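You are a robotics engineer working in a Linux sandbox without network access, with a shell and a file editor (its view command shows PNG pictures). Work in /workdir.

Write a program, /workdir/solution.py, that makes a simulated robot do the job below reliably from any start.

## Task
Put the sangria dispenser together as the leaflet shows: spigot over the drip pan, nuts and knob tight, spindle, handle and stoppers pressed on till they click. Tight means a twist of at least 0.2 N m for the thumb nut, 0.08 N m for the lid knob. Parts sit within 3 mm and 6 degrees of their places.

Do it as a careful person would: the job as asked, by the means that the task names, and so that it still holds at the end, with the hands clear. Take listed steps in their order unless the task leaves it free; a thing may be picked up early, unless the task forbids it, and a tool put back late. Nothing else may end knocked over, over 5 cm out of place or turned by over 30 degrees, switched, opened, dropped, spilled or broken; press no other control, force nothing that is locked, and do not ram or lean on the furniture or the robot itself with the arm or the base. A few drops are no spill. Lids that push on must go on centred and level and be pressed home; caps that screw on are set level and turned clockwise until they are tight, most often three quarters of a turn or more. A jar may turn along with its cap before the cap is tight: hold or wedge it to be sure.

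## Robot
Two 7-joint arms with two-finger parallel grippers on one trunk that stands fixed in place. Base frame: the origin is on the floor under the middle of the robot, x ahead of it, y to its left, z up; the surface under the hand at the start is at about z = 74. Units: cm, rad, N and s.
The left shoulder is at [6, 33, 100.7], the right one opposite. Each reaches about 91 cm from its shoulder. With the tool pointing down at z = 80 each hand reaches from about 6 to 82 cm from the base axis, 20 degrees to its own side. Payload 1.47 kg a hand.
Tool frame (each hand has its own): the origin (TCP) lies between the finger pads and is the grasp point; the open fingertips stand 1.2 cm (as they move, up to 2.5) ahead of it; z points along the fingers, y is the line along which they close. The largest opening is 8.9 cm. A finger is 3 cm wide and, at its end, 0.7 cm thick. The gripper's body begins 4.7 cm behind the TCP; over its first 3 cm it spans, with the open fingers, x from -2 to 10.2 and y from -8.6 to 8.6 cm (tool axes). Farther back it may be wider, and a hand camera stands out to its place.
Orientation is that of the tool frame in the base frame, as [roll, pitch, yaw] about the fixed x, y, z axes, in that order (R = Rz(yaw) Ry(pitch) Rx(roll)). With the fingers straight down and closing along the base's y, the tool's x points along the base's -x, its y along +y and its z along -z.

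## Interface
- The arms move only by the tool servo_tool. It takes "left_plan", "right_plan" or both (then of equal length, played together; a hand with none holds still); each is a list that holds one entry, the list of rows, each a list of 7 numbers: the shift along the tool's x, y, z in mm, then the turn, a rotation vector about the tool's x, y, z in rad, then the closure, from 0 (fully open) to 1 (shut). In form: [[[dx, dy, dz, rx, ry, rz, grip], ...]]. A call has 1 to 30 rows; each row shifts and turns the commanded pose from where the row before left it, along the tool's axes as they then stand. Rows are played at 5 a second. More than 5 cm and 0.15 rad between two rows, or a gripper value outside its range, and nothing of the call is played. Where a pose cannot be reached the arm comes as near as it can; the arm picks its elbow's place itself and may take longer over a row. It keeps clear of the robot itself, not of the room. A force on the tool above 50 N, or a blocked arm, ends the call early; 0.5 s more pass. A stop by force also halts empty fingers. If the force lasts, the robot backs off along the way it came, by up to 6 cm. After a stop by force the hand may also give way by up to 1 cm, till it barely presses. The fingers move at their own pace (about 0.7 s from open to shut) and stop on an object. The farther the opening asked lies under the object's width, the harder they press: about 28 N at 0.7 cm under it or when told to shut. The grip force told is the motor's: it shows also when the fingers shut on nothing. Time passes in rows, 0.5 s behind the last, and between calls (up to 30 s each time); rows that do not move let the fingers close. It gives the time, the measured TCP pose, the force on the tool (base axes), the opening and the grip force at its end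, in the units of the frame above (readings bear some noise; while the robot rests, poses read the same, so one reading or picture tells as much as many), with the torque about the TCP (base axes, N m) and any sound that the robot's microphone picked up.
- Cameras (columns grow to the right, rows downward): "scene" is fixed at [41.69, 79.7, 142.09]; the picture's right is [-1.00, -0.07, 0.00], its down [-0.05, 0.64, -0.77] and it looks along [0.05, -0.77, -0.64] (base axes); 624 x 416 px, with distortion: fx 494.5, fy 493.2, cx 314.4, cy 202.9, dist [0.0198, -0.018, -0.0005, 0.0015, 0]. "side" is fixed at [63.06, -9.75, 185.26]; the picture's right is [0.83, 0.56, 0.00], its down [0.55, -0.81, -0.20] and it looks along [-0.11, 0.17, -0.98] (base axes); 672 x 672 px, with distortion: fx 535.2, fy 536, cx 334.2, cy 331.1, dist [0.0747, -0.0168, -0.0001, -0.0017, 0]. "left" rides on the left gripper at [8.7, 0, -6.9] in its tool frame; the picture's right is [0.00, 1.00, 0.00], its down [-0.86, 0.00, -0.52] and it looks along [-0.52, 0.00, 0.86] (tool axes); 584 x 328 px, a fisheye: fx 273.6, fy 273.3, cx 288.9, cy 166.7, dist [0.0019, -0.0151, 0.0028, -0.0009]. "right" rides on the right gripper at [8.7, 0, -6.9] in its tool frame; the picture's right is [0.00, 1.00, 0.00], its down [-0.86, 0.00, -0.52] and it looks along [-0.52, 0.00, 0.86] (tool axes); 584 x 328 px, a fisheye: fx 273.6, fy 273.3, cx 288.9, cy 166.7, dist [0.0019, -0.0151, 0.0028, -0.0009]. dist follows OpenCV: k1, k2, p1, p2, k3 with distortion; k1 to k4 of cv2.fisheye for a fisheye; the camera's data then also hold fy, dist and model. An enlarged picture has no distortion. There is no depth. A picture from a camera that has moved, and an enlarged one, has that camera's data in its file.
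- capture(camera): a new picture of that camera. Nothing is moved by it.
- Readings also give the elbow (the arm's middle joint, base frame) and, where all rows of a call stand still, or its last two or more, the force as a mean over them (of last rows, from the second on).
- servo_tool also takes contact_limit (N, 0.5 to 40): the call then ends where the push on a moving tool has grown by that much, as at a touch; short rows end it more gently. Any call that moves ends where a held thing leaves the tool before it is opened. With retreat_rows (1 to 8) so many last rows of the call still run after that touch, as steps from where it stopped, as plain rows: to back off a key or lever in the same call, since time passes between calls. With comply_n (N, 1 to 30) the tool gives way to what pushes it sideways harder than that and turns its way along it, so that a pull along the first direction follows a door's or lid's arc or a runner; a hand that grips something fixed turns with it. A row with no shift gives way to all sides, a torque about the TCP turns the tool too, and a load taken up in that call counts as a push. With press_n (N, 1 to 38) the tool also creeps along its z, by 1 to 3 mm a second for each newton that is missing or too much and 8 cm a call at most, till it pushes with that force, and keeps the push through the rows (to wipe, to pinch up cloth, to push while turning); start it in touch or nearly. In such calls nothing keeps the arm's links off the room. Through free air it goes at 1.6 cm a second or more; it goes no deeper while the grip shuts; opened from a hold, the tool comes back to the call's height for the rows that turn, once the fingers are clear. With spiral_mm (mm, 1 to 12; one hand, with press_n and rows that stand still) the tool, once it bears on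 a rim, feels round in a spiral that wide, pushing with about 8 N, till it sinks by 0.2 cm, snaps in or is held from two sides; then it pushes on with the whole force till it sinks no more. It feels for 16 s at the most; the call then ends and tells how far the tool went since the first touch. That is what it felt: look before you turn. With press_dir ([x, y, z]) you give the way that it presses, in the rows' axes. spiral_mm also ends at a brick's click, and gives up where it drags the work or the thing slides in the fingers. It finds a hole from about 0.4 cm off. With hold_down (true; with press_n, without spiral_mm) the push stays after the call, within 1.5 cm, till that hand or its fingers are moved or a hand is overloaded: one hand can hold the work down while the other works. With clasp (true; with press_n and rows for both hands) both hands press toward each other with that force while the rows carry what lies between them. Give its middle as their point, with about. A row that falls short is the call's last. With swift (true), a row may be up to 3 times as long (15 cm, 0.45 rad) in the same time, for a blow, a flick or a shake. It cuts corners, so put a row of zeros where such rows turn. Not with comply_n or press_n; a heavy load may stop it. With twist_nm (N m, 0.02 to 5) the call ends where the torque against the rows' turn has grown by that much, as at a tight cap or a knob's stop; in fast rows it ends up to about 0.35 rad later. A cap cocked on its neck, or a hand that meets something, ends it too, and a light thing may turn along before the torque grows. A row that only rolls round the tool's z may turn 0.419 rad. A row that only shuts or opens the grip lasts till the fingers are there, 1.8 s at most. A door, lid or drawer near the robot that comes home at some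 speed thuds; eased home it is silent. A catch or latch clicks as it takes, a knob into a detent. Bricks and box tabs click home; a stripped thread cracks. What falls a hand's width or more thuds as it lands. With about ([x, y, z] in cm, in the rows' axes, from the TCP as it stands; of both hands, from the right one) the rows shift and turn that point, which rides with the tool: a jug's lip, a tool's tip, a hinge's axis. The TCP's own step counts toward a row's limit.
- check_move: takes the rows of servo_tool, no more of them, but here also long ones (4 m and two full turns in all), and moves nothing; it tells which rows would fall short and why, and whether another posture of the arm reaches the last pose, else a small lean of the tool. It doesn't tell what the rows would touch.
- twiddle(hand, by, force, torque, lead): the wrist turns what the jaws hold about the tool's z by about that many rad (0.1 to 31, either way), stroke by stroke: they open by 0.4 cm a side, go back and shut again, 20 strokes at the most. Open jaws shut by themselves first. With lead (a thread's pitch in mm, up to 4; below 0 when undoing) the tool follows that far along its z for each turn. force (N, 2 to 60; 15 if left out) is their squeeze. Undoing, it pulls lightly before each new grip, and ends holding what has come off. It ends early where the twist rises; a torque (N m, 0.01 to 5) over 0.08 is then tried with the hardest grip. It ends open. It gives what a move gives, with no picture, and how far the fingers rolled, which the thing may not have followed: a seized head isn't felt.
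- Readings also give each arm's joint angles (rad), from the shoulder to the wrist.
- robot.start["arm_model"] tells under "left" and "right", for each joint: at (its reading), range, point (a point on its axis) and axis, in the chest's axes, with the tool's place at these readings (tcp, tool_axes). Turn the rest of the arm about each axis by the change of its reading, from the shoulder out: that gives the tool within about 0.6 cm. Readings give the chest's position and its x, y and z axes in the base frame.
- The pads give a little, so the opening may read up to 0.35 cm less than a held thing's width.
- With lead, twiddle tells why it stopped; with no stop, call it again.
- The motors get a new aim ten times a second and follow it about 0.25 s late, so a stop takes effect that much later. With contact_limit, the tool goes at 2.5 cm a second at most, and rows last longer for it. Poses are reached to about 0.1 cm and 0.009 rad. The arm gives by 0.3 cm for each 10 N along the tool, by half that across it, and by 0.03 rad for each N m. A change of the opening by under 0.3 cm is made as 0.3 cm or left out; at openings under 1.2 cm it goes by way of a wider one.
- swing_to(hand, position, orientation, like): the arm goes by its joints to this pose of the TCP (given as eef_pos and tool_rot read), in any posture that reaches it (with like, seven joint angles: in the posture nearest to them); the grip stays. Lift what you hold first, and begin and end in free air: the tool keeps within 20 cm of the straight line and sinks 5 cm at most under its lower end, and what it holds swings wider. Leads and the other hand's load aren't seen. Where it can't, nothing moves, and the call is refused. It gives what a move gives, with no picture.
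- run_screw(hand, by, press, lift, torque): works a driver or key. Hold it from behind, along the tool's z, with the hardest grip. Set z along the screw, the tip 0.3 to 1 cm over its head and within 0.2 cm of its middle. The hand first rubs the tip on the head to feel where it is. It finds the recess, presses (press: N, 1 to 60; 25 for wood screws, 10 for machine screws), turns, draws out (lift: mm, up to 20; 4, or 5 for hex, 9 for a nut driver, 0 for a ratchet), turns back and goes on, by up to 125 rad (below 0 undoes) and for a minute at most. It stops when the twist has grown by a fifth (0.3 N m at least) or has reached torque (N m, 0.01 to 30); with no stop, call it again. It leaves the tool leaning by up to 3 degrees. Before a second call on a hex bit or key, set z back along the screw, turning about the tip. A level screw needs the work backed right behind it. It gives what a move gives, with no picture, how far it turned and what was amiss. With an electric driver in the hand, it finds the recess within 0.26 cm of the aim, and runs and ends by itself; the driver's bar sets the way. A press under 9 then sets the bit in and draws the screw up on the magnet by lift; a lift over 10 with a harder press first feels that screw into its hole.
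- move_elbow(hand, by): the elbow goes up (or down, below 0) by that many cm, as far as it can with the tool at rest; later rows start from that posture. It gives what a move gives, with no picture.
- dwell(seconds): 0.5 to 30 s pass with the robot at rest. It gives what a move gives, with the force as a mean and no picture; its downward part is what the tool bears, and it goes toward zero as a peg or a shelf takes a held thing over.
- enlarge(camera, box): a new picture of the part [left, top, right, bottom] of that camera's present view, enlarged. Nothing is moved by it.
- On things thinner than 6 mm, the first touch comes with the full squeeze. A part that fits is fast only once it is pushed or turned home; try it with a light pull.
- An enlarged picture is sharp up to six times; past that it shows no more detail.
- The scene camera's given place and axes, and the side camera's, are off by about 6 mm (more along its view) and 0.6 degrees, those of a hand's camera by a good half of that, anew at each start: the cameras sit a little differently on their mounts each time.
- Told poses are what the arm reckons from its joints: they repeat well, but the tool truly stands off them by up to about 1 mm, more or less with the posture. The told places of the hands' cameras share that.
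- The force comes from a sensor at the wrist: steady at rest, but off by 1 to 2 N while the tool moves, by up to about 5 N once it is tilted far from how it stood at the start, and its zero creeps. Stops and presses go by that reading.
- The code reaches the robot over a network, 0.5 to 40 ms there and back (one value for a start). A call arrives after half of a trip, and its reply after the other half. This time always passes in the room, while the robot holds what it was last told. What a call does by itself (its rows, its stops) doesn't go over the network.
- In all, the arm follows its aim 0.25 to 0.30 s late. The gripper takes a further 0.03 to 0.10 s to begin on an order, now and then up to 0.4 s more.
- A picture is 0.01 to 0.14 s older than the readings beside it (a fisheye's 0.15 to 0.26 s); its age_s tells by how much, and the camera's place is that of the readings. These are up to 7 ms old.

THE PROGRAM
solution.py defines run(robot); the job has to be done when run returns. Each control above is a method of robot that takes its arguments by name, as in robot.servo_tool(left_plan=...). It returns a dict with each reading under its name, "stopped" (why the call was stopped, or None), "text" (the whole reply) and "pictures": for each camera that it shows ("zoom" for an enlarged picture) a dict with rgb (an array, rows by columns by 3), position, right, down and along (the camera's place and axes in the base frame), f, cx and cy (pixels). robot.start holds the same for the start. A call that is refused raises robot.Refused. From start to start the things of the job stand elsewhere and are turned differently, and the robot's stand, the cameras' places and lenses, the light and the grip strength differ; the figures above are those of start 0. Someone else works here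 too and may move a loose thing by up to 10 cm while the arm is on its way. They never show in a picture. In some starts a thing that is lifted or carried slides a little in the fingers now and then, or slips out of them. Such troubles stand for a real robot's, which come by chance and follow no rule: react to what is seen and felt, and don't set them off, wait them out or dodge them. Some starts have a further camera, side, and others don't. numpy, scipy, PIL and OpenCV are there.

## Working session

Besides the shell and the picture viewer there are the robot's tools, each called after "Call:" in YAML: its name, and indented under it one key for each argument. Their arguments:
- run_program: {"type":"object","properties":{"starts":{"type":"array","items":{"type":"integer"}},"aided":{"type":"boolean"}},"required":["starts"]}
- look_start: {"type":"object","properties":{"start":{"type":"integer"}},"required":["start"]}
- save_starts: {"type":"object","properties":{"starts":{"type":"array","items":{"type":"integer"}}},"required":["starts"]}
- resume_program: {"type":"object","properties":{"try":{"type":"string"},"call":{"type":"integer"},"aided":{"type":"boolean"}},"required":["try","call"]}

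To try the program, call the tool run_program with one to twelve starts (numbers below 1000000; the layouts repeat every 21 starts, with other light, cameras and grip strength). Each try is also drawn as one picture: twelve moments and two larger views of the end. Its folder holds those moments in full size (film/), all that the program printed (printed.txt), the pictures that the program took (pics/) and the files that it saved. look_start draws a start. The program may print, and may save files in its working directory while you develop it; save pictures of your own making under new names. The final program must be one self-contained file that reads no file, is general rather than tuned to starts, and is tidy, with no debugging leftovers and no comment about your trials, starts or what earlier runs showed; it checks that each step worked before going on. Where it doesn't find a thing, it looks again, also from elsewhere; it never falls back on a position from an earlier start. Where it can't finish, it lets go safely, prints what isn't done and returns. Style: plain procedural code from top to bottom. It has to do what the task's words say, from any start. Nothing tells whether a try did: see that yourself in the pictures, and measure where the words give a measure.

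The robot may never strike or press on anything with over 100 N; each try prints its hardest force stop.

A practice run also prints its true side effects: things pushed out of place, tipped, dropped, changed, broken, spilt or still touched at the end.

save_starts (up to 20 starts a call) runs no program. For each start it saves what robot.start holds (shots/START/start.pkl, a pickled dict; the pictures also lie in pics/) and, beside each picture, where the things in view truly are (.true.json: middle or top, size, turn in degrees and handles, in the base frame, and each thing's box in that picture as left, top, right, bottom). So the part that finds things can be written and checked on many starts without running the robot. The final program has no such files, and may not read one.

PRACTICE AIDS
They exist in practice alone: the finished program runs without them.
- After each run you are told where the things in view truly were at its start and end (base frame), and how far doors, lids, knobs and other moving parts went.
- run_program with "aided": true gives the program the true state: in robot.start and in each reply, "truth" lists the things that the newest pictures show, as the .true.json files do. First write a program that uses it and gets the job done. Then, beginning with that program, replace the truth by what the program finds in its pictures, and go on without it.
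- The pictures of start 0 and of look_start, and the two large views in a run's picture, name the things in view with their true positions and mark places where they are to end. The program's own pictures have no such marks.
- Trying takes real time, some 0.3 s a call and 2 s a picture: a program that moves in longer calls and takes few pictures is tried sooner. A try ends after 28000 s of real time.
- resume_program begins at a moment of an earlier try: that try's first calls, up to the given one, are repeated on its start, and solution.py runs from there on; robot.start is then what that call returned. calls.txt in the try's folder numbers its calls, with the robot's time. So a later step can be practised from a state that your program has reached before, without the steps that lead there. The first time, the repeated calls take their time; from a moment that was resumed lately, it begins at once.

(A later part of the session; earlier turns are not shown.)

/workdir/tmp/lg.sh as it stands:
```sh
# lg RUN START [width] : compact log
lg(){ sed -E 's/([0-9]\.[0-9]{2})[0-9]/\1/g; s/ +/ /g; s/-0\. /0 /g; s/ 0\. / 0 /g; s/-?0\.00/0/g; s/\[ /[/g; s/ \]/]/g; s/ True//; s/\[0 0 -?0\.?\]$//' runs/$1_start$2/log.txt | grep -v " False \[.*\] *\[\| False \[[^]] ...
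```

Call:
run_program:
  starts: [37,39,40,38,31,32,34]
  aided: true

```text
start 37: the program ran to its end; ended at 1613 s after 1036 calls; force stops 0; side effects: none; picture: runs/024_start37/film.png
truly, at the start (base frame, cm): dispenser base middle [59.8, -4.5, 81.1], turned -82.0 degrees; wooden leg middle [41.4, 1.2, 78.7], turned 94.0 degrees; wooden leg middle [41.1, 32.1, 78.7], turned 72.0 degrees; wooden leg middle [61.3, 31.6, 78.7], turned 117.0 degrees; wooden leg middle [72.7, 27.2, 78.7], turned -163.0 degrees; wooden shelf middle [49.3, 16.7, 74.7], turned -94.0 degrees; drip pan middle [44.7, -24.7, 74.8], turned -178.0 degrees; drip grate middle [55.3, -23.9, 74.8], turned -79.0 degrees; dispenser jar middle [71.6, 16.0, 82.0], turned -93.0 degrees; ice tube middle [89.4, -29.1, 80.1], turned -124.0 degrees; fruit basket middle [78.1, -28.6, 80.1], turned 16.0 degrees; wooden lid middle [88.1, -16.5, 75.5], turned 94.0 degrees; thumb nut middle [37.9, -33.7, 74.7], turned 87.0 degrees; thumb nut middle [64.1, -26.3, 74.7], turned 93.0 degrees; thumb nut middle [70.3, -23.1, 74.7], turned -178.0 degrees; thumb nut middle [47.6, -40.0, 74.7], turned -42.0 degrees
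truly, at the end (base frame, cm): dispenser base middle [55.1, -4.2, 81.1], turned -82.0 degrees; wooden leg middle [62.8, -19.8, 78.7], turned 66.0 degrees; wooden leg middle [41.1, 32.1, 78.7], turned 72.0 degrees; wooden leg middle [61.3, 31.6, 78.7], turned 117.0 degrees; wooden leg middle [72.7, 27.2, 78.7], turned -163.0 degrees; wooden shelf middle [49.3, 16.7, 74.7], turned -94.0 degrees; drip pan middle [47.1, -5.3, 76.1], turned -82.0 degrees; drip grate middle [47.0, -5.2, 76.5], turned 98.0 degrees; dispenser jar middle [71.6, 16.0, 82.0], turned -93.0 degrees; ice tube middle [89.4, -29.1, 80.1], turned -124.0 degrees; fruit basket middle [78.1, -28.6, 80.1], turned 16.0 degrees; wooden lid middle [88.1, -16.5, 75.5], turned 94.0 degrees; thumb nut middle [37.9, -33.7, 74.7], turned 87.0 degrees; thumb nut middle [64.1, -26.3, 74.7], turned 93.0 degrees; thumb nut middle [70.3, -23.1, 74.7], turned -178.0 degrees; thumb nut middle [47.6, -40.0, 74.7], turned -42.0 degrees

start 39: the program ran to its end; ended at 413 s after 293 calls; force stops 0; side effects: none; picture: runs/024_start39/film.png
truly, at the start (base frame, cm): dispenser base middle [59.9, -3.9, 81.1], turned -93.0 degrees; wooden leg middle [51.0, 35.3, 78.7], turned -134.0 degrees; wooden leg middle [37.6, 34.4, 78.7], turned -172.0 degrees; wooden leg middle [65.0, 33.6, 78.7], turned 27.0 degrees; wooden leg middle [77.4, 7.6, 78.7], turned 70.0 degrees; wooden shelf middle [48.3, 20.9, 74.7], turned -103.0 degrees; drip pan middle [41.5, -22.5, 74.8], turned -71.0 degrees; drip grate middle [53.8, -17.6, 74.8], turned 178.0 degrees; dispenser jar middle [70.1, 18.6, 82.0], turned -99.0 degrees; ice tube middle [76.1, -24.7, 80.1], turned -159.0 degrees; fruit basket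 middle [72.7, -33.5, 80.1], turned -158.0 degrees; wooden lid middle [87.5, -19.3, 75.5], turned 96.0 degrees; thumb nut middle [58.9, -30.8, 74.7], turned 128.0 degrees; thumb nut middle [51.9, -33.2, 74.7], turned -6.0 degrees; thumb nut middle [40.1, -11.8, 74.7], turned 0.0 degrees; thumb nut middle [54.3, -39.9, 74.7], turned 49.0 degrees
truly, at the end (base frame, cm): dispenser base middle [53.4, -3.4, 81.1], turned -93.0 degrees; wooden leg middle [51.0, 35.3, 78.7], turned -134.0 degrees; wooden leg middle [37.6, 34.4, 78.7], turned -172.0 degrees; wooden leg middle [65.0, 33.6, 78.7], turned 27.0 degrees; wooden leg middle [77.4, 7.6, 78.7], turned 70.0 degrees; wooden shelf middle [48.3, 20.9, 74.7], turned -103.0 degrees; drip pan middle [45.3, -3.0, 76.1], turned 87.0 degrees; drip grate middle [45.3, -3.0, 76.5], turned -93.0 degrees; dispenser jar middle [70.1, 18.6, 82.0], turned -99.0 degrees; ice tube middle [76.1, -24.7, 80.1], turned -159.0 degrees; fruit basket middle [72.7, -33.5, 80.1], turned -158.0 degrees; wooden lid middle [87.5, -19.3, 75.5], turned 96.0 degrees; thumb nut middle [58.9, -30.8, 74.7], turned 128.0 degrees; thumb nut middle [51.9, -33.2, 74.7], turned -6.0 degrees; thumb nut middle [61.1, 12.6, 74.7], turned 30.0 degrees; thumb nut middle [54.3, -39.9, 74.7], turned 49.0 degrees

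start 40: the program ran to its end; ended at 316 s after 229 calls; force stops 0; side effects: none; picture: runs/024_start40/film.png
truly, at the start (base frame, cm): dispenser base middle [57.7, 0.8, 81.1], turned -90.0 degrees; wooden leg middle [43.4, 33.7, 78.7], turned 100.0 degrees; wooden leg middle [52.2, 39.5, 78.7], turned -16.0 degrees; wooden leg middle [37.7, 40.3, 78.7], turned -84.0 degrees; wooden leg middle [64.4, 36.8, 78.7], turned 28.0 degrees; wooden shelf middle [48.1, 19.4, 74.7], turned -91.0 degrees; drip pan middle [40.9, -15.5, 74.8], turned -152.0 degrees; drip grate middle [52.1, -19.8, 74.8], turned -101.0 degrees; dispenser jar middle [71.1, 25.2, 82.0], turned -89.0 degrees; ice tube middle [61.8, -22.0, 80.1], turned -171.0 degrees; fruit basket middle [77.3, -28.2, 80.1], turned -106.0 degrees; wooden lid middle [80.4, -15.0, 75.5], turned 87.0 degrees; thumb nut middle [60.7, -36.2, 74.7], turned -105.0 degrees; thumb nut middle [38.6, -29.3, 74.7], turned 34.0 degrees; thumb nut middle [39.1, 0.1, 74.7], turned 173.0 degrees; thumb nut middle [45.7, -34.4, 74.7], turned -112.0 degrees
truly, at the end (base frame, cm): dispenser base middle [55.2, 0.6, 81.1], turned -90.0 degrees; wooden leg middle [43.4, 33.7, 78.7], turned 100.0 degrees; wooden leg middle [52.2, 39.5, 78.7], turned -16.0 degrees; wooden leg middle [37.7, 40.3, 78.7], turned -84.0 degrees; wooden leg middle [64.4, 36.8, 78.7], turned 28.0 degrees; wooden shelf middle [48.1, 19.4, 74.7], turned -91.0 degrees; drip pan middle [47.1, 0.8, 76.1], turned 90.0 degrees; drip grate middle [47.1, 0.7, 76.5], turned -90.0 degrees; dispenser jar middle [71.1, 25.2, 82.0], turned -89.0 degrees; ice tube middle [61.8, -22.0, 80.1], turned -171.0 degrees; fruit basket middle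 [77.3, -28.2, 80.1], turned -106.0 degrees; wooden lid middle [80.4, -15.0, 75.5], turned 87.0 degrees; thumb nut middle [60.7, -36.2, 74.7], turned -105.0 degrees; thumb nut middle [38.6, -29.3, 74.7], turned 34.0 degrees; thumb nut middle [39.1, 0.1, 74.7], turned 173.0 degrees; thumb nut middle [45.7, -34.4, 74.7], turned -112.0 degrees

start 38: the program ran to its end; ended at 628 s after 428 calls; force stops 0; side effects: none; picture: runs/024_start38/film.png
truly, at the start (base frame, cm): dispenser base middle [54.1, 1.2, 81.1], turned 91.0 degrees; wooden leg middle [36.9, 12.0, 78.7], turned -155.0 degrees; wooden leg middle [69.7, 37.4, 78.7], turned 126.0 degrees; wooden leg middle [70.9, 30.7, 78.7], turned -79.0 degrees; wooden leg middle [70.2, 5.6, 78.7], turned -5.0 degrees; wooden shelf middle [48.2, 26.5, 74.7], turned -100.0 degrees; drip pan middle [42.7, -14.4, 74.8], turned -88.0 degrees; drip grate middle [81.4, -38.1, 74.8], turned -119.0 degrees; dispenser jar middle [71.5, 21.0, 82.0], turned -89.0 degrees; ice tube middle [73.8, -28.5, 80.1], turned 68.0 degrees; fruit basket middle [64.3, -34.6, 80.1], turned -125.0 degrees; wooden lid middle [76.5, -16.1, 75.5], turned -93.0 degrees; thumb nut middle [57.1, -15.3, 74.7], turned 139.0 degrees; thumb nut middle [47.2, -31.1, 74.7], turned -59.0 degrees; thumb nut middle [51.6, -12.7, 74.7], turned -78.0 degrees; thumb nut middle [46.8, -36.7, 74.7], turned -131.0 degrees
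truly, at the end (base frame, cm): dispenser base middle [54.1, 1.2, 81.1], turned 91.0 degrees; wooden leg middle [36.9, 12.0, 78.7], turned -155.0 degrees; wooden leg middle [69.7, 37.4, 78.7], turned 126.0 degrees; wooden leg middle [70.9, 30.7, 78.7], turned -79.0 degrees; wooden leg middle [70.2, 5.6, 78.7], turned -5.0 degrees; wooden shelf middle [48.2, 26.5, 74.7], turned -100.0 degrees; drip pan middle [62.1, 1.2, 76.1], turned -89.0 degrees; drip grate middle [62.2, 1.1, 76.5], turned 91.0 degrees; dispenser jar middle [71.5, 21.0, 82.0], turned -89.0 degrees; ice tube middle [73.8, -28.5, 80.1], turned 68.0 degrees; fruit basket middle [64.3, -34.6, 80.1], turned -125.0 degrees; wooden lid middle [76.5, -16.1, 75.5], turned -93.0 degrees; thumb nut middle [57.1, -15.3, 74.7], turned 139.0 degrees; thumb nut middle [47.2, -31.1, 74.7], turned -59.0 degrees; thumb nut middle [51.6, -12.7, 74.7], turned -78.0 degrees; thumb nut middle [46.8, -36.7, 74.7], turned -131.0 degrees

start 31: the program ran to its end; ended at 54 s after 31 calls; force stops 0; side effects: none; picture: runs/024_start31/film.png
truly, at the start (base frame, cm): dispenser base middle [35.3, -6.2, 81.1], turned -79.0 degrees; wooden leg middle [55.7, 26.2, 78.7], turned -163.0 degrees; wooden leg middle [57.6, 31.7, 78.7], turned 21.0 degrees; wooden leg middle [62.4, 30.4, 78.7], turned 171.0 degrees; wooden leg middle [65.2, 25.2, 78.7], turned 78.0 degrees; wooden shelf middle [32.6, 16.7, 74.7], turned -91.0 degrees; drip pan middle [25.0, -24.4, 74.8], turned -133.0 degrees; drip grate middle [45.7, -28.8, 74.8], turned -139.0 degrees; dispenser jar middle [56.5, 13.3, 82.0], turned -82.0 degrees; ice tube middle [37.5, -39.2, 80.1], turned 171.0 degrees; fruit basket middle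 [54.5, -38.7, 80.1], turned -90.0 degrees; wooden lid middle [63.8, -19.1, 75.5], turned 69.0 degrees; thumb nut middle [34.8, -28.3, 74.7], turned 68.0 degrees; thumb nut middle [24.3, -38.1, 74.7], turned -123.0 degrees; thumb nut middle [34.2, -21.7, 74.7], turned -43.0 degrees; thumb nut middle [27.8, -33.1, 74.7], turned -86.0 degrees
truly, at the end (base frame, cm): dispenser base middle [35.3, -6.2, 81.1], turned -79.0 degrees; wooden leg middle [55.7, 26.2, 78.7], turned -163.0 degrees; wooden leg middle [57.6, 31.7, 78.7], turned 21.0 degrees; wooden leg middle [62.4, 30.4, 78.7], turned 171.0 degrees; wooden leg middle [65.2, 25.2, 78.7], turned 78.0 degrees; wooden shelf middle [32.6, 16.7, 74.7], turned -91.0 degrees; drip pan middle [25.0, -24.4, 74.8], turned -133.0 degrees; drip grate middle [45.7, -28.8, 74.8], turned -139.0 degrees; dispenser jar middle [56.5, 13.3, 82.0], turned -82.0 degrees; ice tube middle [37.5, -39.2, 80.1], turned 171.0 degrees; fruit basket middle [54.5, -38.7, 80.1], turned -90.0 degrees; wooden lid middle [63.8, -19.1, 75.5], turned 69.0 degrees; thumb nut middle [34.8, -28.3, 74.7], turned 68.0 degrees; thumb nut middle [24.3, -38.1, 74.7], turned -123.0 degrees; thumb nut middle [58.2, -1.2, 74.7], turned 135.0 degrees; thumb nut middle [27.8, -33.1, 74.7], turned -86.0 degrees

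start 32: the program ran to its end; ended at 63 s after 33 calls; force stops 0; side effects: none; picture: runs/024_start32/film.png
truly, at the start (base frame, cm): dispenser base middle [52.1, -12.8, 81.1], turned -85.0 degrees; wooden leg middle [51.4, 22.9, 78.7], turned 141.0 degrees; wooden leg middle [67.1, 18.9, 78.7], turned 27.0 degrees; wooden leg middle [34.6, -8.5, 78.7], turned 1.0 degrees; wooden leg middle [63.2, 24.0, 78.7], turned 142.0 degrees; wooden shelf middle [43.5, 6.8, 74.7], turned -90.0 degrees; drip pan middle [37.8, -32.0, 74.8], turned -81.0 degrees; drip grate middle [48.8, -26.8, 74.8], turned -3.0 degrees; dispenser jar middle [63.4, 5.6, 82.0], turned -99.0 degrees; ice tube middle [73.5, -25.3, 80.1], turned -83.0 degrees; fruit basket middle [59.1, -52.5, 80.1], turned 54.0 degrees; wooden lid middle [82.5, -37.2, 75.5], turned 73.0 degrees; thumb nut middle [54.5, -38.4, 74.7], turned 165.0 degrees; thumb nut middle [47.7, -40.6, 74.7], turned -88.0 degrees; thumb nut middle [35.7, -16.9, 74.7], turned 129.0 degrees; thumb nut middle [34.5, -41.2, 74.7], turned -146.0 degrees
truly, at the end (base frame, cm): dispenser base middle [52.1, -12.8, 81.1], turned -85.0 degrees; wooden leg middle [51.4, 22.9, 78.7], turned 141.0 degrees; wooden leg middle [67.1, 18.9, 78.7], turned 27.0 degrees; wooden leg middle [34.6, -8.5, 78.7], turned 1.0 degrees; wooden leg middle [63.2, 24.0, 78.7], turned 142.0 degrees; wooden shelf middle [43.5, 6.8, 74.7], turned -90.0 degrees; drip pan middle [37.8, -32.0, 74.8], turned -81.0 degrees; drip grate middle [48.8, -26.8, 74.8], turned -3.0 degrees; dispenser jar middle [63.4, 5.6, 82.0], turned -99.0 degrees; ice tube middle [73.5, -25.3, 80.1], turned -83.0 degrees; fruit basket middle [59.1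, -52.5, 80.1], turned 54.0 degrees; wooden lid middle [82.5, -37.2, 75.5], turned 73.0 degrees; thumb nut middle [54.5, -38.4, 74.7], turned 165.0 degrees; thumb nut middle [47.7, -40.6, 74.7], turned -88.0 degrees; thumb nut middle [35.7, -16.9, 74.7], turned 129.0 degrees; thumb nut middle [34.5, -41.2, 74.7], turned -146.0 degrees

start 34: the program ran to its end; ended at 1183 s after 643 calls; force stops 0; side effects: none; picture: runs/024_start34/film.png
truly, at the start (base frame, cm): dispenser base middle [64.3, -3.3, 81.1], turned -96.0 degrees; wooden leg middle [57.0, 32.6, 78.7], turned 93.0 degrees; wooden leg middle [43.2, 10.5, 78.7], turned 155.0 degrees; wooden leg middle [43.0, 31.1, 78.7], turned -104.0 degrees; wooden leg middle [76.2, 34.7, 78.7], turned 46.0 degrees; wooden shelf middle [55.3, 20.9, 74.7], turned -91.0 degrees; drip pan middle [45.1, -9.4, 74.8], turned 89.0 degrees; drip grate middle [58.9, -20.2, 74.8], turned -99.0 degrees; dispenser jar middle [75.7, 19.9, 82.0], turned 149.0 degrees; ice tube middle [67.4, -23.4, 80.1], turned -164.0 degrees; fruit basket middle [87.0, -19.9, 80.1], turned 113.0 degrees; wooden lid middle [86.1, -34.9, 75.5], turned -5.0 degrees; thumb nut middle [49.8, -32.5, 74.7], turned -103.0 degrees; thumb nut middle [56.6, -37.2, 74.7], turned -34.0 degrees; thumb nut middle [78.9, -18.4, 74.7], turned 10.0 degrees; thumb nut middle [65.9, -39.2, 74.7], turned 5.0 degrees
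truly, at the end (base frame, cm): dispenser base middle [64.3, -3.3, 81.1], turned -96.0 degrees; wooden leg middle [57.0, 32.6, 78.7], turned 93.0 degrees; wooden leg middle [43.2, 10.5, 78.7], turned 155.0 degrees; wooden leg middle [43.0, 31.1, 78.7], turned -104.0 degrees; wooden leg middle [76.2, 34.7, 78.7], turned 46.0 degrees; wooden shelf middle [55.3, 20.9, 74.7], turned -91.0 degrees; drip pan middle [45.1, -9.4, 74.8], turned 89.0 degrees; drip grate middle [58.9, -20.2, 74.8], turned -99.0 degrees; dispenser jar middle [75.7, 19.9, 82.0], turned 149.0 degrees; ice tube middle [46.0, 2.1, 80.1], turned 4.0 degrees; fruit basket middle [68.0, -21.8, 76.2], turned -180.0 degrees; wooden lid middle [86.1, -34.9, 75.5], turned -5.0 degrees; thumb nut middle [49.8, -32.5, 74.7], turned -103.0 degrees; thumb nut middle [56.6, -37.2, 74.7], turned -34.0 degrees; thumb nut middle [78.9, -18.4, 74.7], turned 10.0 degrees; thumb nut middle [65.9, -39.2, 74.7], turned 5.0 degrees
```

```bash
cd /workdir; . tmp/lg.sh; for n in 31 32; do lg 024 $n 200 | tail -14; done; for n in 40 39; do echo == $n; lg 024 $n 160 | sed -n '/PAN TRIAL 0/,$p' | grep -v "refit base\|slid\|TRUE drip grate"; done
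```

```text
49/30 TUMBLE RESULT nut [58.29 -1.13 74.] [0 0 1.]
49/30 TRUE thumb nut [34.8, -28.3, 74.7] [2.7, 2.7, 1.4] {'yaw': 68.0, 'tilt': 0, 'foot_top_z': [74.0, 75.4]}
49/30 TRUE thumb nut [24.3, -38.1, 74.7] [2.7, 2.7, 1.4] {'yaw': -123.0, 'tilt': 0, 'foot_top_z': [74.0, 75.4]}
49/30 TRUE thumb nut [58.2, -1.2, 74.7] [2.7, 2.7, 1.4] {'yaw': 135.0, 'tilt': 0, 'foot_top_z': [74.0, 75.4]}
49/30 TRUE thumb nut [27.8, -33.1, 74.7] [2.7, 2.7, 1.4] {'yaw': -86.0, 'tilt': 0, 'foot_top_z': [74.0, 75.4]}
49/30 TUMBLE ice tube l
49/30 TROUBLE (setup) high <= 0
49/30 RIGHTING ice tube [0. 0 1.]
49/30 TUMBLE RESULT ice tube [37.57 -39.29 74.] [0. 0 1.]
49/30 TRUE ice tube [37.5, -39.2, 80.1] [4.4, 4.4, 12.2] {'yaw': 171.0, 'tilt': 0, 'foot_top_z': [74.0, 86.2]}
49/30 TUMBLE knob li
49/30 TROUBLE (setup) high <= 0
49/30 RIGHTING knob [0 0 1.]
49/30 TUMBLE RESULT knob [46.03 30.12 74.] [0 0 1.]
24/12 RIGHTING blue stopper [0 0 1.]
39/22 search blue stopper 0 [([64.7, -44.6, 74.0], np.float64(1.0), 0.66, 0.67), ([64.6, -44.7, 75.9], np.float64(-1.0), 0.4, 0.41)]
54/31 match blue stopper [64.57 -44.72 74.] [0. 0 1.] 0.55 0.44 27
54/31 match blue stopper [64.59 -44.71 75.88] [0 0. -1.] 0.31 0.28 -148
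54/31 confirm blue stopper [64.57 -44.72 74.] [0. 0 1.]
54/31 TUMBLE RESULT blue stopper [64.57 -44.72 74.] [0. 0 1.]
54/31 TUMBLE leg l
54/31 TROUBLE (setup) high <= 0
54/31 RIGHTING leg [0. 0 1.]
54/31 TUMBLE RESULT leg [34.48 -8.48 74.] [0. 0 1.]
54/31 TRUE wooden leg [51.4, 22.9, 78.7] [2.5, 2.6, 9.5] {'yaw': 141.0, 'tilt': 0, 'foot_top_z': [74.0, 83.5]}
54/31 TRUE wooden leg [67.1, 18.9, 78.7] [2.5, 2.6, 9.5] {'yaw': 27.0, 'tilt': 0, 'foot_top_z': [74.0, 83.5]}
54/31 TRUE wooden leg [34.6, -8.5, 78.7] [2.5, 2.6, 9.5] {'yaw': 1.0, 'tilt': 0, 'foot_top_z': [74.0, 83.5]}
54/31 TRUE wooden leg [63.2, 24.0, 78.7] [2.5, 2.6, 9.5] {'yaw': 142.0, 'tilt': 0, 'foot_top_z': [74.0, 83.5]}
== 40
102/72 PAN TRIAL 0
102/72 JOB pan -> base left cost 1.95 tilt 0 lean 0 [40.88 -15.49 74.] [47.11 0.71 75.2]
107/76 refit pan 0.72 [-0.11 0.06 0] 
107/76 refit grate 0.82 [0 0 0] 
118/79 take pan left False 3.92 3.85 [0.13 -0.11 -0.24]
125/84 refit pan 0.61 [-0.15 0.08 0.07] 
130/87 tuck [0.12 -0.03 0.20] [-0.2 0 0.4]
133/89 wall 0.35 [0.1 -1.3 -0.8]
137/91 wall 0.40 [1.1 -0.6 -0.8]
145/100 refit pan 0.70 [-0.19 -0.13 -0.33] [-0.01 0.03 0]
145/100 check pan 0.70 -0.33 0.03
145/102 refit pan 0.76 [-0.07 -0.21 0] 
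145/102 refit grate 0.63 [0 0 0.15] 
145/102 check grate 0.63 0.15 0
145/102 PAN RESULT want [47.15 0.75 75.2]
145/102 TRUE drip pan [47.1, 0.6, 76.1] [10.0, 5.6, 1.6] {'yaw': 90.0, 'tilt': 0, 'foot_top_z': [75.3, 76.9]}
145/102 JOB pan -> None left cost 1.46 tilt 0 lean 0 [47.07 0.54 75.2] [41.84 -17.94 74.]
151/106 refit pan 0.63 [-0.04 0.01 0] 
151/106 refit grate 0.63 [0 0 0] 
159/112 take pan left False 5.6 5.60 [0.04 -0.11 -0.34]
165/117 refit pan 0.69 [-0.15 0.13 0.23] 
[0.01 -0.08 0.33]
175/127 refit pan 0.72 [0.07 0.05 0] 
175/127 refit grate 0.81 [-0.01 0 0] 
175/127 PAN TRIAL 1
175/127 JOB pan -> base left cost 1.96 tilt 0 lean 0 [41.92 -17.89 74.] [47.15 0.75 75.2]
180/131 refit pan 0.55 [-0.14 -0.24 0] [0. 0 0]
180/131 refit grate 0.55 [0.04 0 0] [0 0. 0]
186/135 caught [0.07 0.01 -0.87]
190/139 caught [0.04 0.25 -0.89]
200/144 take pan left False 3.92 3.85 [0.05 -0.14 -0.21]
209/149 refit pan 0.59 [0.05 -0.04 -0.13] 
214/152 tuck [0.11 -0.01 0.10] [-0.3 -0.2 0.2]
218/154 wall 0.40 [-0.1 1. -0.9]
221/156 wall 0.33 [0.7 -0.2 -0.8]
230/165 refit pan 0.73 [-0.02 0.06 -0.10] [0.01 -0.04 0]
230/165 check pan 0.73 -0.10 0.04
230/167 refit pan 0.76 [-0.07 -0.06 0] 
230/167 refit grate 0.64 [0 0 0.14] 
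230/167 check grate 0.64 0.14 0
230/167 PAN RESULT want [47.13 0.78 75.2]
230/167 TRUE drip pan [47.1, 0.8, 76.1] [10.0, 5.6, 1.6] {'yaw': -90.0, 'tilt': 0, 'foot_top_z': [75.3, 76.9]}
230/167 JOB pan -> None left cost 1.46 tilt 0 lean 0 [47.05 0.71 75.2] [41.84 -17.94 74.]
236/171 refit pan 0.66 [-0.06 0.11 0] 
236/171 refit grate 0.64 [-0.02 0.13 0] 
246/177 take pan left False 5.6 5.60 [0.09 -0.20 -0.32]
251/182 refit pan 0.66 [-0.15 -0.14 0.17] 
[0 -0.1 0.02]
260/189 refit pan 0.66 [-0.02 0.10 0] 
260/189 refit grate 0.75 [-0.10 0 0] [0. 0 0]
260/189 PAN TRIAL 2
260/189 JOB pan -> base left cost 1.96 tilt 0 lean 0 [41.81 -17.84 74.] [47.13 0.78 75.2]
265/193 refit pan 0.50 [0.03 -0.28 0] 
265/193 refit grate 0.53 [0 0 0] 
271/196 caught [0.08 0.03 -0.89]
274/200 caught [0.04 0.30 -0.89]
284/205 take pan left False 3.92 3.85 [-0.03 -0.18 -0.24]
292/210 refit pan 0.62 [-0.07 -0.19 0.12] [0. 0 0.]
297/213 tuck [0.07 -0.04 0.18] [-0.2 0.2 0.1]
301/215 wall 0.35 [0.1 1.3 -0.8]
304/217 wall 0.46 [0.5 0.1 -0.8]
312/226 refit pan 0.67 [-0.22 -0.13 -0.31] [-0.01 -0.01 0]
312/226 check pan 0.67 -0.31 0.01
312/228 refit pan 0.73 [-0.27 -0.06 0] 
312/228 refit grate 0.66 [0 0 0.14] 
312/228 check grate 0.66 0.14 0
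312/228 PAN RESULT want [47.13 0.74 75.2]
312/228 TRUE drip pan [47.1, 0.8, 76.1] [10.0, 5.6, 1.6] {'yaw': 90.0, 'tilt': 0, 'foot_top_z': [75.3, 76.9]}
== 39
161/113 PAN TRIAL 0
161/113 JOB pan -> base right cost 1.99 tilt 0 lean 0 [41.61 -22.58 74.] [45.42 -3.08 75.2]
167/117 refit pan 0.62 [-0.19 0.24 0] [0 0. 0]
167/117 refit grate 0.67 [0 0 0] 
174/122 caught [0 0.01 -0.85]
183/127 take pan right False 3.92 3.85 [0 0.11 -0.21]
194/133 refit pan 0.60 [0.09 0.07 0.03] 
198/136 tuck [0.04 0.06 0.24] [-0.1 0.1 0.6]
202/138 wall 0.43 [-0.3 -0.8 -0.9]
206/140 wall 0.48 [1.2 0.5 -0.4]
214/149 refit pan 0.75 [0.03 -0.18 -0.35] [-0.01 0.02 0]
214/149 check pan 0.75 -0.35 0.01
214/151 refit pan 0.66 [-0.04 0.27 0] 
214/151 refit grate 0.51 [0. 0 1.04] 
214/151 check grate 0.51 1.04 0
220/157 refit pan 0.79 [-0.03 -0.38 0] [0 0. -0.]
220/157 refit grate 0.65 [0 0 -0.11] [0. 0 0]
220/157 check grate 0.65 -0.11 0
220/157 PAN RESULT want [45.33 -2.93 75.2]
220/157 TRUE drip pan [45.3, -3.1, 76.1] [10.0, 5.6, 1.6] {'yaw': 88.0, 'tilt': 0, 'foot_top_z': [75.3, 76.9]}
220/157 JOB pan -> None left cost 1.45 tilt 0 lean 0 [45.26 -3.04 75.2] [39.98 -20.46 74.]
230/163 refit pan 0.66 [0.10 -0.08 0] 
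230/163 refit grate 0.68 [-0.02 0 0] 
236/166 take pan left False 5.59 5.60 [0.09 -0.09 -0.36]
242/171 refit pan 0.68 [0.07 0.09 0.18] 
[0.04 0.02 0.22]
251/179 refit pan 0.71 [-0.18 0.14 0] [0 0 -0.01]
251/179 refit grate 0.82 [0 0 0] 
251/179 PAN TRIAL 1
251/179 JOB pan -> base left cost 1.97 tilt 0 lean 0 [39.80 -20.32 74.] [45.33 -2.93 75.2]
256/183 refit pan 0.61 [0.15 -0.04 0] 
256/183 refit grate 0.60 [0 0 0] [0. 0 0]
266/186 take pan left False 3.92 3.85 [0.01 0.09 -0.30]
275/191 refit pan 0.60 [0.12 -0.10 -0.31] [0 0. -0.]
280/194 tuck [0.12 -0.01 -0.12] [0. 0 0.4]
284/196 wall 0.33 [0.2 1.1 -0.6]
288/198 wall 0.45 [1. -0.3 -0.9]
296/207 refit pan 0.73 [-0.19 0.09 0.20] [-0.01 0.01 0]
296/207 check pan 0.73 0.20 0.01
296/207 TROUBLE the pan is not seen in its place
[-0.23 -0.07 -0.25][0.26 -0.11 -0.26][0.21 -0.04 -0.26][0.10 -0.31 -0.27][-0.03 0.21 -0.27][0.03 0.15 -0.27][-0.24 0.07 -0.29][0.24 -0.12 -0.29][0.24 -0.07 -0.2
331/232 refit pan 0.78 [0.08 0.13 -0.27] [0 -0.06 0]
331/232 check pan 0.78 -0.27 0.06
336/238 refit pan 0.72 [-0.04 0.05 0] [0. 0 0]
336/238 refit grate 0.59 [0 0 -0.24] 
336/238 check grate 0.59 -0.24 0
336/238 PAN RESULT want [45.45 -3.01 75.2]
336/238 TRUE drip pan [45.4, -3.0, 76.1] [10.0, 5.6, 1.6] {'yaw': -93.0, 'tilt': 0, 'foot_top_z': [75.3, 76.9]}
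336/238 JOB pan -> None left cost 1.45 tilt 0 lean 0 [45.41 -2.95 75.2] [39.98 -20.46 74.]
341/242 refit pan 0.66 [0.02 0 0] 
341/242 refit grate 0.71 [-0.02 -0.06 0] 
348/245 take pan left False 5.59 5.60 [0.13 -0.03 -0.37]
353/250 refit pan 0.66 [0.01 0.12 0.19] [0 0. -0.]
[0.06 -0.05 0.21]
363/259 refit pan 0.74 [0.10 -0.02 0] 
363/259 refit grate 0.84 [-0.01 0 0] [0. 0 0]
363/259 PAN TRIAL 2
363/259 JOB pan -> base left cost 1.97 tilt 0 lean 0 [40.09 -20.48 74.] [45.45 -3.01 75.2]
368/263 refit pan 0.59 [-0.11 -0.02 0] 
368/263 refit grate 0.60 [0.01 0 0] [0 0. -0.]
381/269 take pan left False 3.92 3.85 [0.06 0.15 -0.28]
389/274 refit pan 0.63 [0.08 0 -0.11] 
394/277 tuck [0.03 -0.05 0.07] [0 -0.3 0.6]
398/279 wall 0.32 [0 0.8 -0.6]
401/281 wall 0.42 [0.8 -0.4 -0.5]
410/290 refit pan 0.76 [0.04 0.12 -0.30] [0 -0.06 0]
410/290 check pan 0.76 -0.30 0.06
410/292 refit pan 0.77 [-0.40 -0.07 0] 
410/292 refit grate 0.68 [0 0 -0.07] 
410/292 check grate 0.68 -0.07 0
410/292 PAN RESULT want [45.44 -2.99 75.2]
410/292 TRUE drip pan [45.3, -3.0, 76.1] [10.0, 5.6, 1.6] {'yaw': 87.0, 'tilt': 0, 'foot_top_z': [75.3, 76.9]}
```

```bash
cd /workdir && . tmp/lg.sh; for n in 38 37; do echo == $n; lg 024 $n 130 | grep -v "refit \|slid\|TRUE drip grate" | sed -E "s/\[10.0, 5.6, 1.6\] //; s/'foot_top_z.*//" | head -95; done
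```

```text
== 38
0/0 JOB spindle -> None left cost 4.10 tilt 0 lean 0.30 [76.18 -2.38 74.72] [54.46 -23.11 74.72]
29/12 take spindle left False 2.41 2.40 [-0.03 0.01 0.05]
33/14 swing refused left [0.43 0.93 -0.01 0.98 0.16 0.94 2.66] [0.94 0.96 0 1.11 -0.30 0.90 -2.02]
[-0.03 -0.01 0]
55/27 JOB grate -> None right cost 3.25 tilt 0 lean 0.45 [81.12 -38.30 74.] [39.06 -26.71 74.]
77/40 take grate right False 4.79 4.80 [0 0.03 -0.09]
[0 0.05 -0.05]
97/53 JOB grate -> pan left cost 0.98 tilt 0 lean 0 [39.08 -26.72 74.] [42.83 -14.52 74.2]
108/60 match pan [42.76 -14.41 74.] [0. 0 1.] 0.69 0.66 257
108/60 match pan [42.76 -14.27 74.] [0 0 1.] 0.50 0.59 183
108/60 match pan [42.76 -14.41 74.] [0 0 1.] 0.49 0.66 258
108/60 confirm pan [42.76 -14.41 74.] [0 0 1.]
121/68 take grate left False 4.79 4.80 [0.03 -0.04 0]
[-0.01 0.01 1.43][0 -0.18 0.58]
140/86 check grate 0.70 -0.14 0
140/86 PAN TRIAL 0
140/86 JOB pan -> base right cost 2.01 tilt 0 lean 0 [42.79 -14.31 74.] [62.24 1.23 75.2]
159/96 take pan right False 3.93 3.85 [0.03 -0.02 -0.29]
176/105 tuck [0.05 0.06 0.15] [0 -0.2 -0.3]
180/107 wall 0.38 [0.2 1. -1.2]
184/109 wall 0.39 [-0.8 -0.3 -1.3]
194/117 check pan 0.72 0.12 0
194/119 check grate 0.68 0.28 0
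194/119 PAN RESULT want [62.23 1.21 75.2]
194/119 TRUE drip pan [62.2, 1.4, 76.1] {'yaw': -89.0, 'tilt': 0, 
194/119 JOB pan -> None left cost 1.46 tilt 0 lean 0 [62.24 1.44 75.2] [41.46 -18.31 74.]
212/130 take pan left False 5.61 5.60 [0.12 0.1 -0.36]
[0.04 -0.02 -0.27]
230/143 PAN TRIAL 1
230/143 JOB pan -> base right cost 2.01 tilt 0 lean 0 [41.58 -18.31 74.] [62.23 1.21 75.2]
246/154 caught [0.02 0.02 -0.90]
249/158 caught [0.01 0.15 -0.95]
257/161 take pan right False 3.93 3.85 [0 -0.13 -0.27]
272/170 tuck [-0.02 -0.02 0.17] [-0.4 -0.1 -0.4]
276/172 wall 0.51 [-0.8 1. -1.5]
280/174 wall 0.34 [-1.4 -0.3 -1.4]
297/185 check pan 0.67 0.05 0.02
297/187 check grate 0.64 -0.07 0.01
297/187 PAN RESULT want [62.21 1.24 75.2]
297/187 TRUE drip pan [62.2, 1.4, 76.1] {'yaw': -89.0, 'tilt': 0, 
297/187 JOB pan -> None left cost 1.44 tilt 0 lean 0 [62.23 1.36 75.2] [41.46 -18.31 74.]
314/197 take pan left False 5.61 5.60 [0.14 0.08 -0.35]
[0.02 -0.02 -0.02]
330/209 PAN TRIAL 2
330/209 JOB pan -> base right cost 2.01 tilt 0 lean 0 [41.62 -18.30 74.] [62.21 1.24 75.2]
345/218 caught [-0.02 -0.03 -0.83]
348/221 caught [-0.06 0.19 -0.92]
351/224 caught [0 -0.13 -0.68]
351/224 take pan right False 4.72 3.85 [0 -0.13 -0.68]
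352/226 TROUBLE the fingers missed the pan
362/235 search pan 0 [([42.0, -18.4, 74.0], np.float64(1.0), 0.58, 0.69), ([43.1, -19.3, 74.0], np.float64(1.0), 0.4, 0.51), ([40.
372/244 match pan [41.91 -18.30 74.] [0. 0 1.] 0.57 0.62 283
372/244 match pan [41.90 -18.31 74.] [0 0 1.] 0.45 0.62 283
372/244 match pan [41.91 -18.30 74.] [0 0 1.] 0.44 0.62 283
372/244 confirm pan [41.91 -18.30 74.] [0 0 1.]
379/250 check grate 0.55 -0.24 0.01
379/250 JOB pan -> base right cost 2.01 tilt 0 lean 0 [41.91 -18.35 74.] [62.21 1.24 75.2]
387/256 caught [0.01 0 -0.96]
391/260 caught [-0.01 0.12 -0.95]
393/262 caught [0.01 -0.17 -0.92]
393/262 take pan right False 4.72 3.85 [0.01 -0.17 -0.92]
395/264 TROUBLE the fingers missed the pan
406/273 search pan 0 [([42.0, -18.3, 74.0], np.float64(1.0), 0.59, 0.71), ([43.1, -19.3, 74.0], np.float64(1.0), 0.41, 0.52), ([41
416/282 match pan [41.94 -18.30 74.] [0. 0 1.] 0.55 0.59 245
416/282 match pan [41.94 -18.30 74.] [0 0 1.] 0.43 0.59 241
416/282 match pan [41.76 -18.13 74.] [0 0 1.] 0.43 0.56 205
416/282 confirm pan [41.94 -18.30 74.] [0. 0 1.]
424/288 check grate 0.55 -0.26 0.02
424/288 JOB pan -> base right cost 2.01 tilt 0 lean 0 [41.94 -18.31 74.] [62.21 1.24 75.2]
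434/296 caught [0 0 -0.91]
438/300 caught [-0.05 0.20 -0.95]
442/304 caught [0.04 -0.20 -0.85]
442/304 take pan right False 4.72 3.85 [0.04 -0.20 -0.85]
443/306 TROUBLE the fingers missed the pan
453/315 search pan 0 [([42.1, -18.2, 74.0], np.float64(1.0), 0.59, 0.71), ([43.2, -19.3, 74.0], np.float64(1.0), 0.42, 0.54), ([40
463/324 match pan [42.10 -18.19 74.] [0. 0 1.] 0.56 0.60 258
463/324 match pan [42.10 -18.19 74.] [0 0 1.] 0.44 0.60 257
463/324 match pan [42.10 -18.19 74.] [0 0 1.] 0.43 0.60 258
463/324 confirm pan [42.10 -18.19 74.] [0. 0 1.]
470/330 check grate 0.54 0.11 0.01
470/330 JOB pan -> base right cost 2.01 tilt 0 lean 0 [42.11 -18.22 74.] [62.21 1.24 75.2]
478/336 caught [0 0 -0.91]
482/340 caught [0.07 0.18 -0.96]
490/343 take pan right False 3.93 3.85 [-0.05 -0.15 -0.25]
507/352 tuck [0.13 0.03 0.12] [-0.2 -0.5 -0.6]
510/354 wall 0.40 [-0.4 0.4 -1.8]
514/356 wall 0.26 [-1.4 -1. -1.6]
532/367 check pan 0.66 0.19 0.04
532/367 TROUBLE the pan is not seen in its place
[0.52 -0.12 -0.27][-0.09 0.01 -0.31][-0.07 -0.01 -0.31][0.06 0.21 -0.28][0.19 -0.15 -0.28][0.12 -0.17 -0.29][0.43 -0.17 -0.29][-0.
575/393 check pan 0.64 -0.21 0.12
575/393 TROUBLE there is no way to bring the pan to its place
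[0.48 -0.10 -0.28][-0.31 0.08 -0.27][-0.15 0 -0.27][-0.12 0.31 -0.28][0.01 -0.17 -0.27][0.01 -0.16 -0.28][0.26 -0.20 -0.28][-0.22 
617/419 check pan 0.68 -0.05 0
623/425 check grate 0.60 0.18 0
== 37
0/0 JOB leg -> None right cost 1.94 tilt 0 lean 0 [41.44 1.12 74.] [62.64 -19.81 74.]
25/9 take leg right False 2.52 2.60 [-0.02 0.02 0]
[0.10 0.01 0.05]
41/21 JOB spindle -> None left cost 3.59 tilt 0 lean 0.60 [41.30 -6.95 74.72] [65.91 25.45 74.72]
59/33 take spindle left False 2.34 2.40 [0 -0.01 0.03]
[-0.01 0 -0.05]
76/46 JOB base -> None left cost 0.25 tilt None lean 0 [59.83 -4.54 74.] [54.57 -4.54 74.]
90/55 take base left False 1.33 1.30 [-0.01 0.13 0]
96/61 JOB grate -> pan right cost 1.21 tilt 0 lean 0.08 [55.28 -24.06 74.] [44.74 -24.67 74.2]
110/70 match pan [44.68 -24.69 74.] [0. 0 1.] 0.73 0.71 309
110/70 match pan [44.68 -24.69 74.] [0 0 1.] 0.57 0.71 308
110/70 confirm pan [44.68 -24.69 74.] [0. 0 1.]
124/80 take grate right False 4.79 4.80 [0.03 0.02 0]
[0.02 0.05 1.36][0.26 -0.01 1.42][-0.07 -0.02 1.43][0 0.15 1.45][-0.01 -0.12 1.45][0.19 0.15 1.43][0.19 -0.16 1.46][-0.13 0.17 1.4
[-0.02 -0.01 1.47][0.24 0 0.54]
190/139 check grate 0.65 0.13 0
190/139 PAN TRIAL 0
190/139 JOB pan -> base left cost 1.95 tilt 0 lean 0 [44.88 -24.60 74.] [47.25 -5.39 75.2]
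205/148 caught [0.08 0 -0.95]
214/153 take pan left False 3.92 3.85 [0.04 0.09 -0.28]
225/161 tuck [0.04 -0.03 0.38] [-0.1 -0.3 0.5]
229/163 wall 0.41 [0.1 -1.1 -0.3]
233/165 wall 0.63 [0.8 -0.3 -0.3]
242/174 check pan 0.76 -0.21 0.01
242/176 check grate 0.64 -0.09 0
242/176 PAN RESULT want [47.25 -5.50 75.2]
242/176 TRUE drip pan [47.0, -5.4, 76.1] {'yaw': 98.0, 'tilt': 0, 
242/176 JOB pan -> None left cost 1.44 tilt 0 lean 0 [47.19 -5.65 75.2] [39.44 -23.01 74.]
256/184 take pan left False 5.6 5.60 [0.11 0.04 -0.35]
[0 -0.05 0.36]
272/199 PAN TRIAL 1
272/199 JOB pan -> base left cost 1.92 tilt 0 lean 0 [39.48 -22.91 74.] [47.25 -5.50 75.2]
285/208 caught [0.04 0.01 -0.97]
294/213 take pan left False 3.92 3.85 [0.05 0.36 -0.27]
308/221 tuck [0.03 0.1 0.35] [0.1 -0.5 0.6]
312/223 wall 0.46 [-0.2 0.9 -0.5]
316/225 wall 0.63 [0.7 0 -0.3]
324/234 check pan 0.71 0 0.07
324/234 TROUBLE the pan is not seen in its place
[-0.32 -0.10 -0.29][0.17 -0.05 -0.26][0.18 0.03 -0.28][0.15 -0.21 -0.27][-0.12 0.18 -0.30][-0.05 0.14 -0.28][-0.30 0.08 -0.30][0.1
361/259 check pan 0.71 0.16 0
366/265 check grate 0 0 0
375/274 search grate 0 [([39.4, -3.3, 75.4], np.float64(1.0), 0.16, 0.21), ([39.8, -4.9, 75.4], np.float64(1.0), 0.15, 0.2), ([39.
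389/283 match grate [39.76 -7.08 75.8] [0 0 1.] 0.14 0.17 -541
389/283 match grate [37.26 -0.01 74.] [0 0 1.] 0.14 0.16 -547
389/283 match grate [39.52 0.17 74.] [0 0 1.] 0.14 0.15 -455
389/283 match grate [37.27 -2.07 74.] [0 0 1.] 0.13 0.16 -559
389/283 match grate [39.52 -7.35 74.] [0. 0 1.] 0.13 0.14 -531
389/283 match grate [39.52 -5.67 74.] [0 0 1.] 0.13 0.14 -521
405/292 match grate [38.84 -2.71 75.8] [0. 0 1.] 0.14 0.18 -539
405/292 match grate [38.85 -3.84 75.8] [0 0 1.] 0.14 0.18 -547
405/292 match grate [38.35 -4.12 74.] [0 0 1.] 0.14 0.17 -511
405/292 match grate [38.17 -4.19 74.] [0. 0 1.] 0.13 0.18 -521
405/292 match grate [39.20 -2.43 74.] [0 0 1.] 0.13 0.15 -505
405/292 match grate [38.51 -5.37 74.] [0 0 1.] 0.12 0.15 -549
424/308 search grate 1 [([49.4, 15.5, 75.4], np.float64(1.0), 0.2, 0.29), ([49.6, 15.0, 75.4], np.float64(1.0), 0.2, 0.31), ([49.7
445/318 match grate [49.82 16.87 75.4] [0 0 1.] 0.16 0.19 -496
445/318 match grate [49.55 17.11 75.8] [0 0 1.] 0.16 0.19 -499
445/318 match grate [48.64 16.52 75.4] [0 0 1.] 0.16 0.19 -506
445/318 match grate [50.46 17.09 75.8] [0 0 1.] 0.16 0.18 -557
445/318 match grate [48.64 16.12 74.] [0 0 1.] 0.16 0.19 -505
445/318 match grate [48.33 17.24 74.] [0 0 1.] 0.15 0.18 -504
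463/327 match grate [36.08 17.49 74.] [0 0 1.] 0.16 0.20 -483
463/327 match grate [35.87 15.52 74.] [0 0 1.] 0.16 0.20 -474
463/327 match grate [34.74 15.97 74.] [0. 0 1.] 0.15 0.21 -460
463/327 match grate [36.68 21.93 74.] [0 0 1.] 0.14 0.18 -519
463/327 match grate [36.69 22.01 74.] [0 0 1.] 0.14 0.18 -521
498/350 search grate 2 [([49.6, 16.0, 75.8], np.float64(1.0), 0.19, 0.28), ([37.8, 13.7, 75.4], np.float64(1.0), 0.19, 0.25), ([37
517/359 match grate [35.89 14.04 74.] [0 0 1.] 0.15 0.19 -463
517/359 match grate [35.85 11.76 74.] [0 0 1.] 0.14 0.20 -457
517/359 match grate [36.92 11.47 74.] [0 0 1.] 0.14 0.20 -465
517/359 match grate [35.81 13.92 75.4] [0 0 1.] 0.14 0.20 -466
517/359 match grate [37.02 13.98 74.] [0 0 1.] 0.13 0.19 -455
517/359 match grate [36.12 15.82 74.] [0 0 1.] 0.13 0.18 -481
517/359 TROUBLE the grate is not to be found
531/369 search grate 0 [([51.8, -0.4, 75.8], np.float64(1.0), 0.17, 0.28), ([60.9, 3.1, 75.8], np.float64(1.0), 0.16, 0.26), ([56.
554/380 match grate [51.56 -0.14 75.8] [0. 0 1.] 0.15 0.30 -225
554/380 match grate [51.64 -4.06 75.8] [0 0 1.] 0.15 0.32 -174
554/380 match grate [53.99 -4.04 75.8] [0 0 1.] 0.14 0.29 -275
554/380 match grate [53.65 2.18 75.8] [0 0 1.] 0.14 0.30 -238
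554/380 match grate [54.16 -2.66 75.8] [0. 0 1.] 0.14 0.28 -290
568/390 match grate [64.05 1.80 75.8] [0 0 1.] 0.15 0.28 -278
568/390 match grate [62.83 2.87 75.8] [0 0 1.] 0.14 0.28 -283
568/390 match grate [57.46 2.05 75.8] [0 0 1.] 0.14 0.27 -331
568/390 match grate [57.71 0.94 75.8] [0 0 1.] 0.13 0.27 -333
568/390 match grate [62.51 6.19 75.8] [0. 0 1.] 0.12 0.22 -423
590/402 match grate [54.02 1.74 75.8] [0. 0 1.] 0.13 0.25 -365
590/402 match grate [53.91 -1.18 75.8] [0 0 1.] 0.13 0.22 -404
590/402 match grate [58.45 0.54 75.8] [0 0 1.] 0.12 0.20 -466
590/402 match grate [56.34 0.95 75.8] [0 0 1.] 0.12 0.21 -459
607/419 search grate 1 [([49.1, 15.7, 75.4], np.float64(1.0), 0.21, 0.3), ([49.9, 15.7, 75.8], np.float64(1.0), 0.2, 0.28), ([49.7
627/429 match grate [49.62 16.98 75.4] [0. 0 1.] 0.16 0.19 -499
627/429 match grate [47.96 16.11 74.] [0 0 1.] 0.16 0.19 -470
627/429 match grate [49.72 17.19 75.8] [0 0 1.] 0.16 0.18 -515
627/429 match grate [49.65 17.22 75.8] [0 0 1.] 0.16 0.18 -552
```

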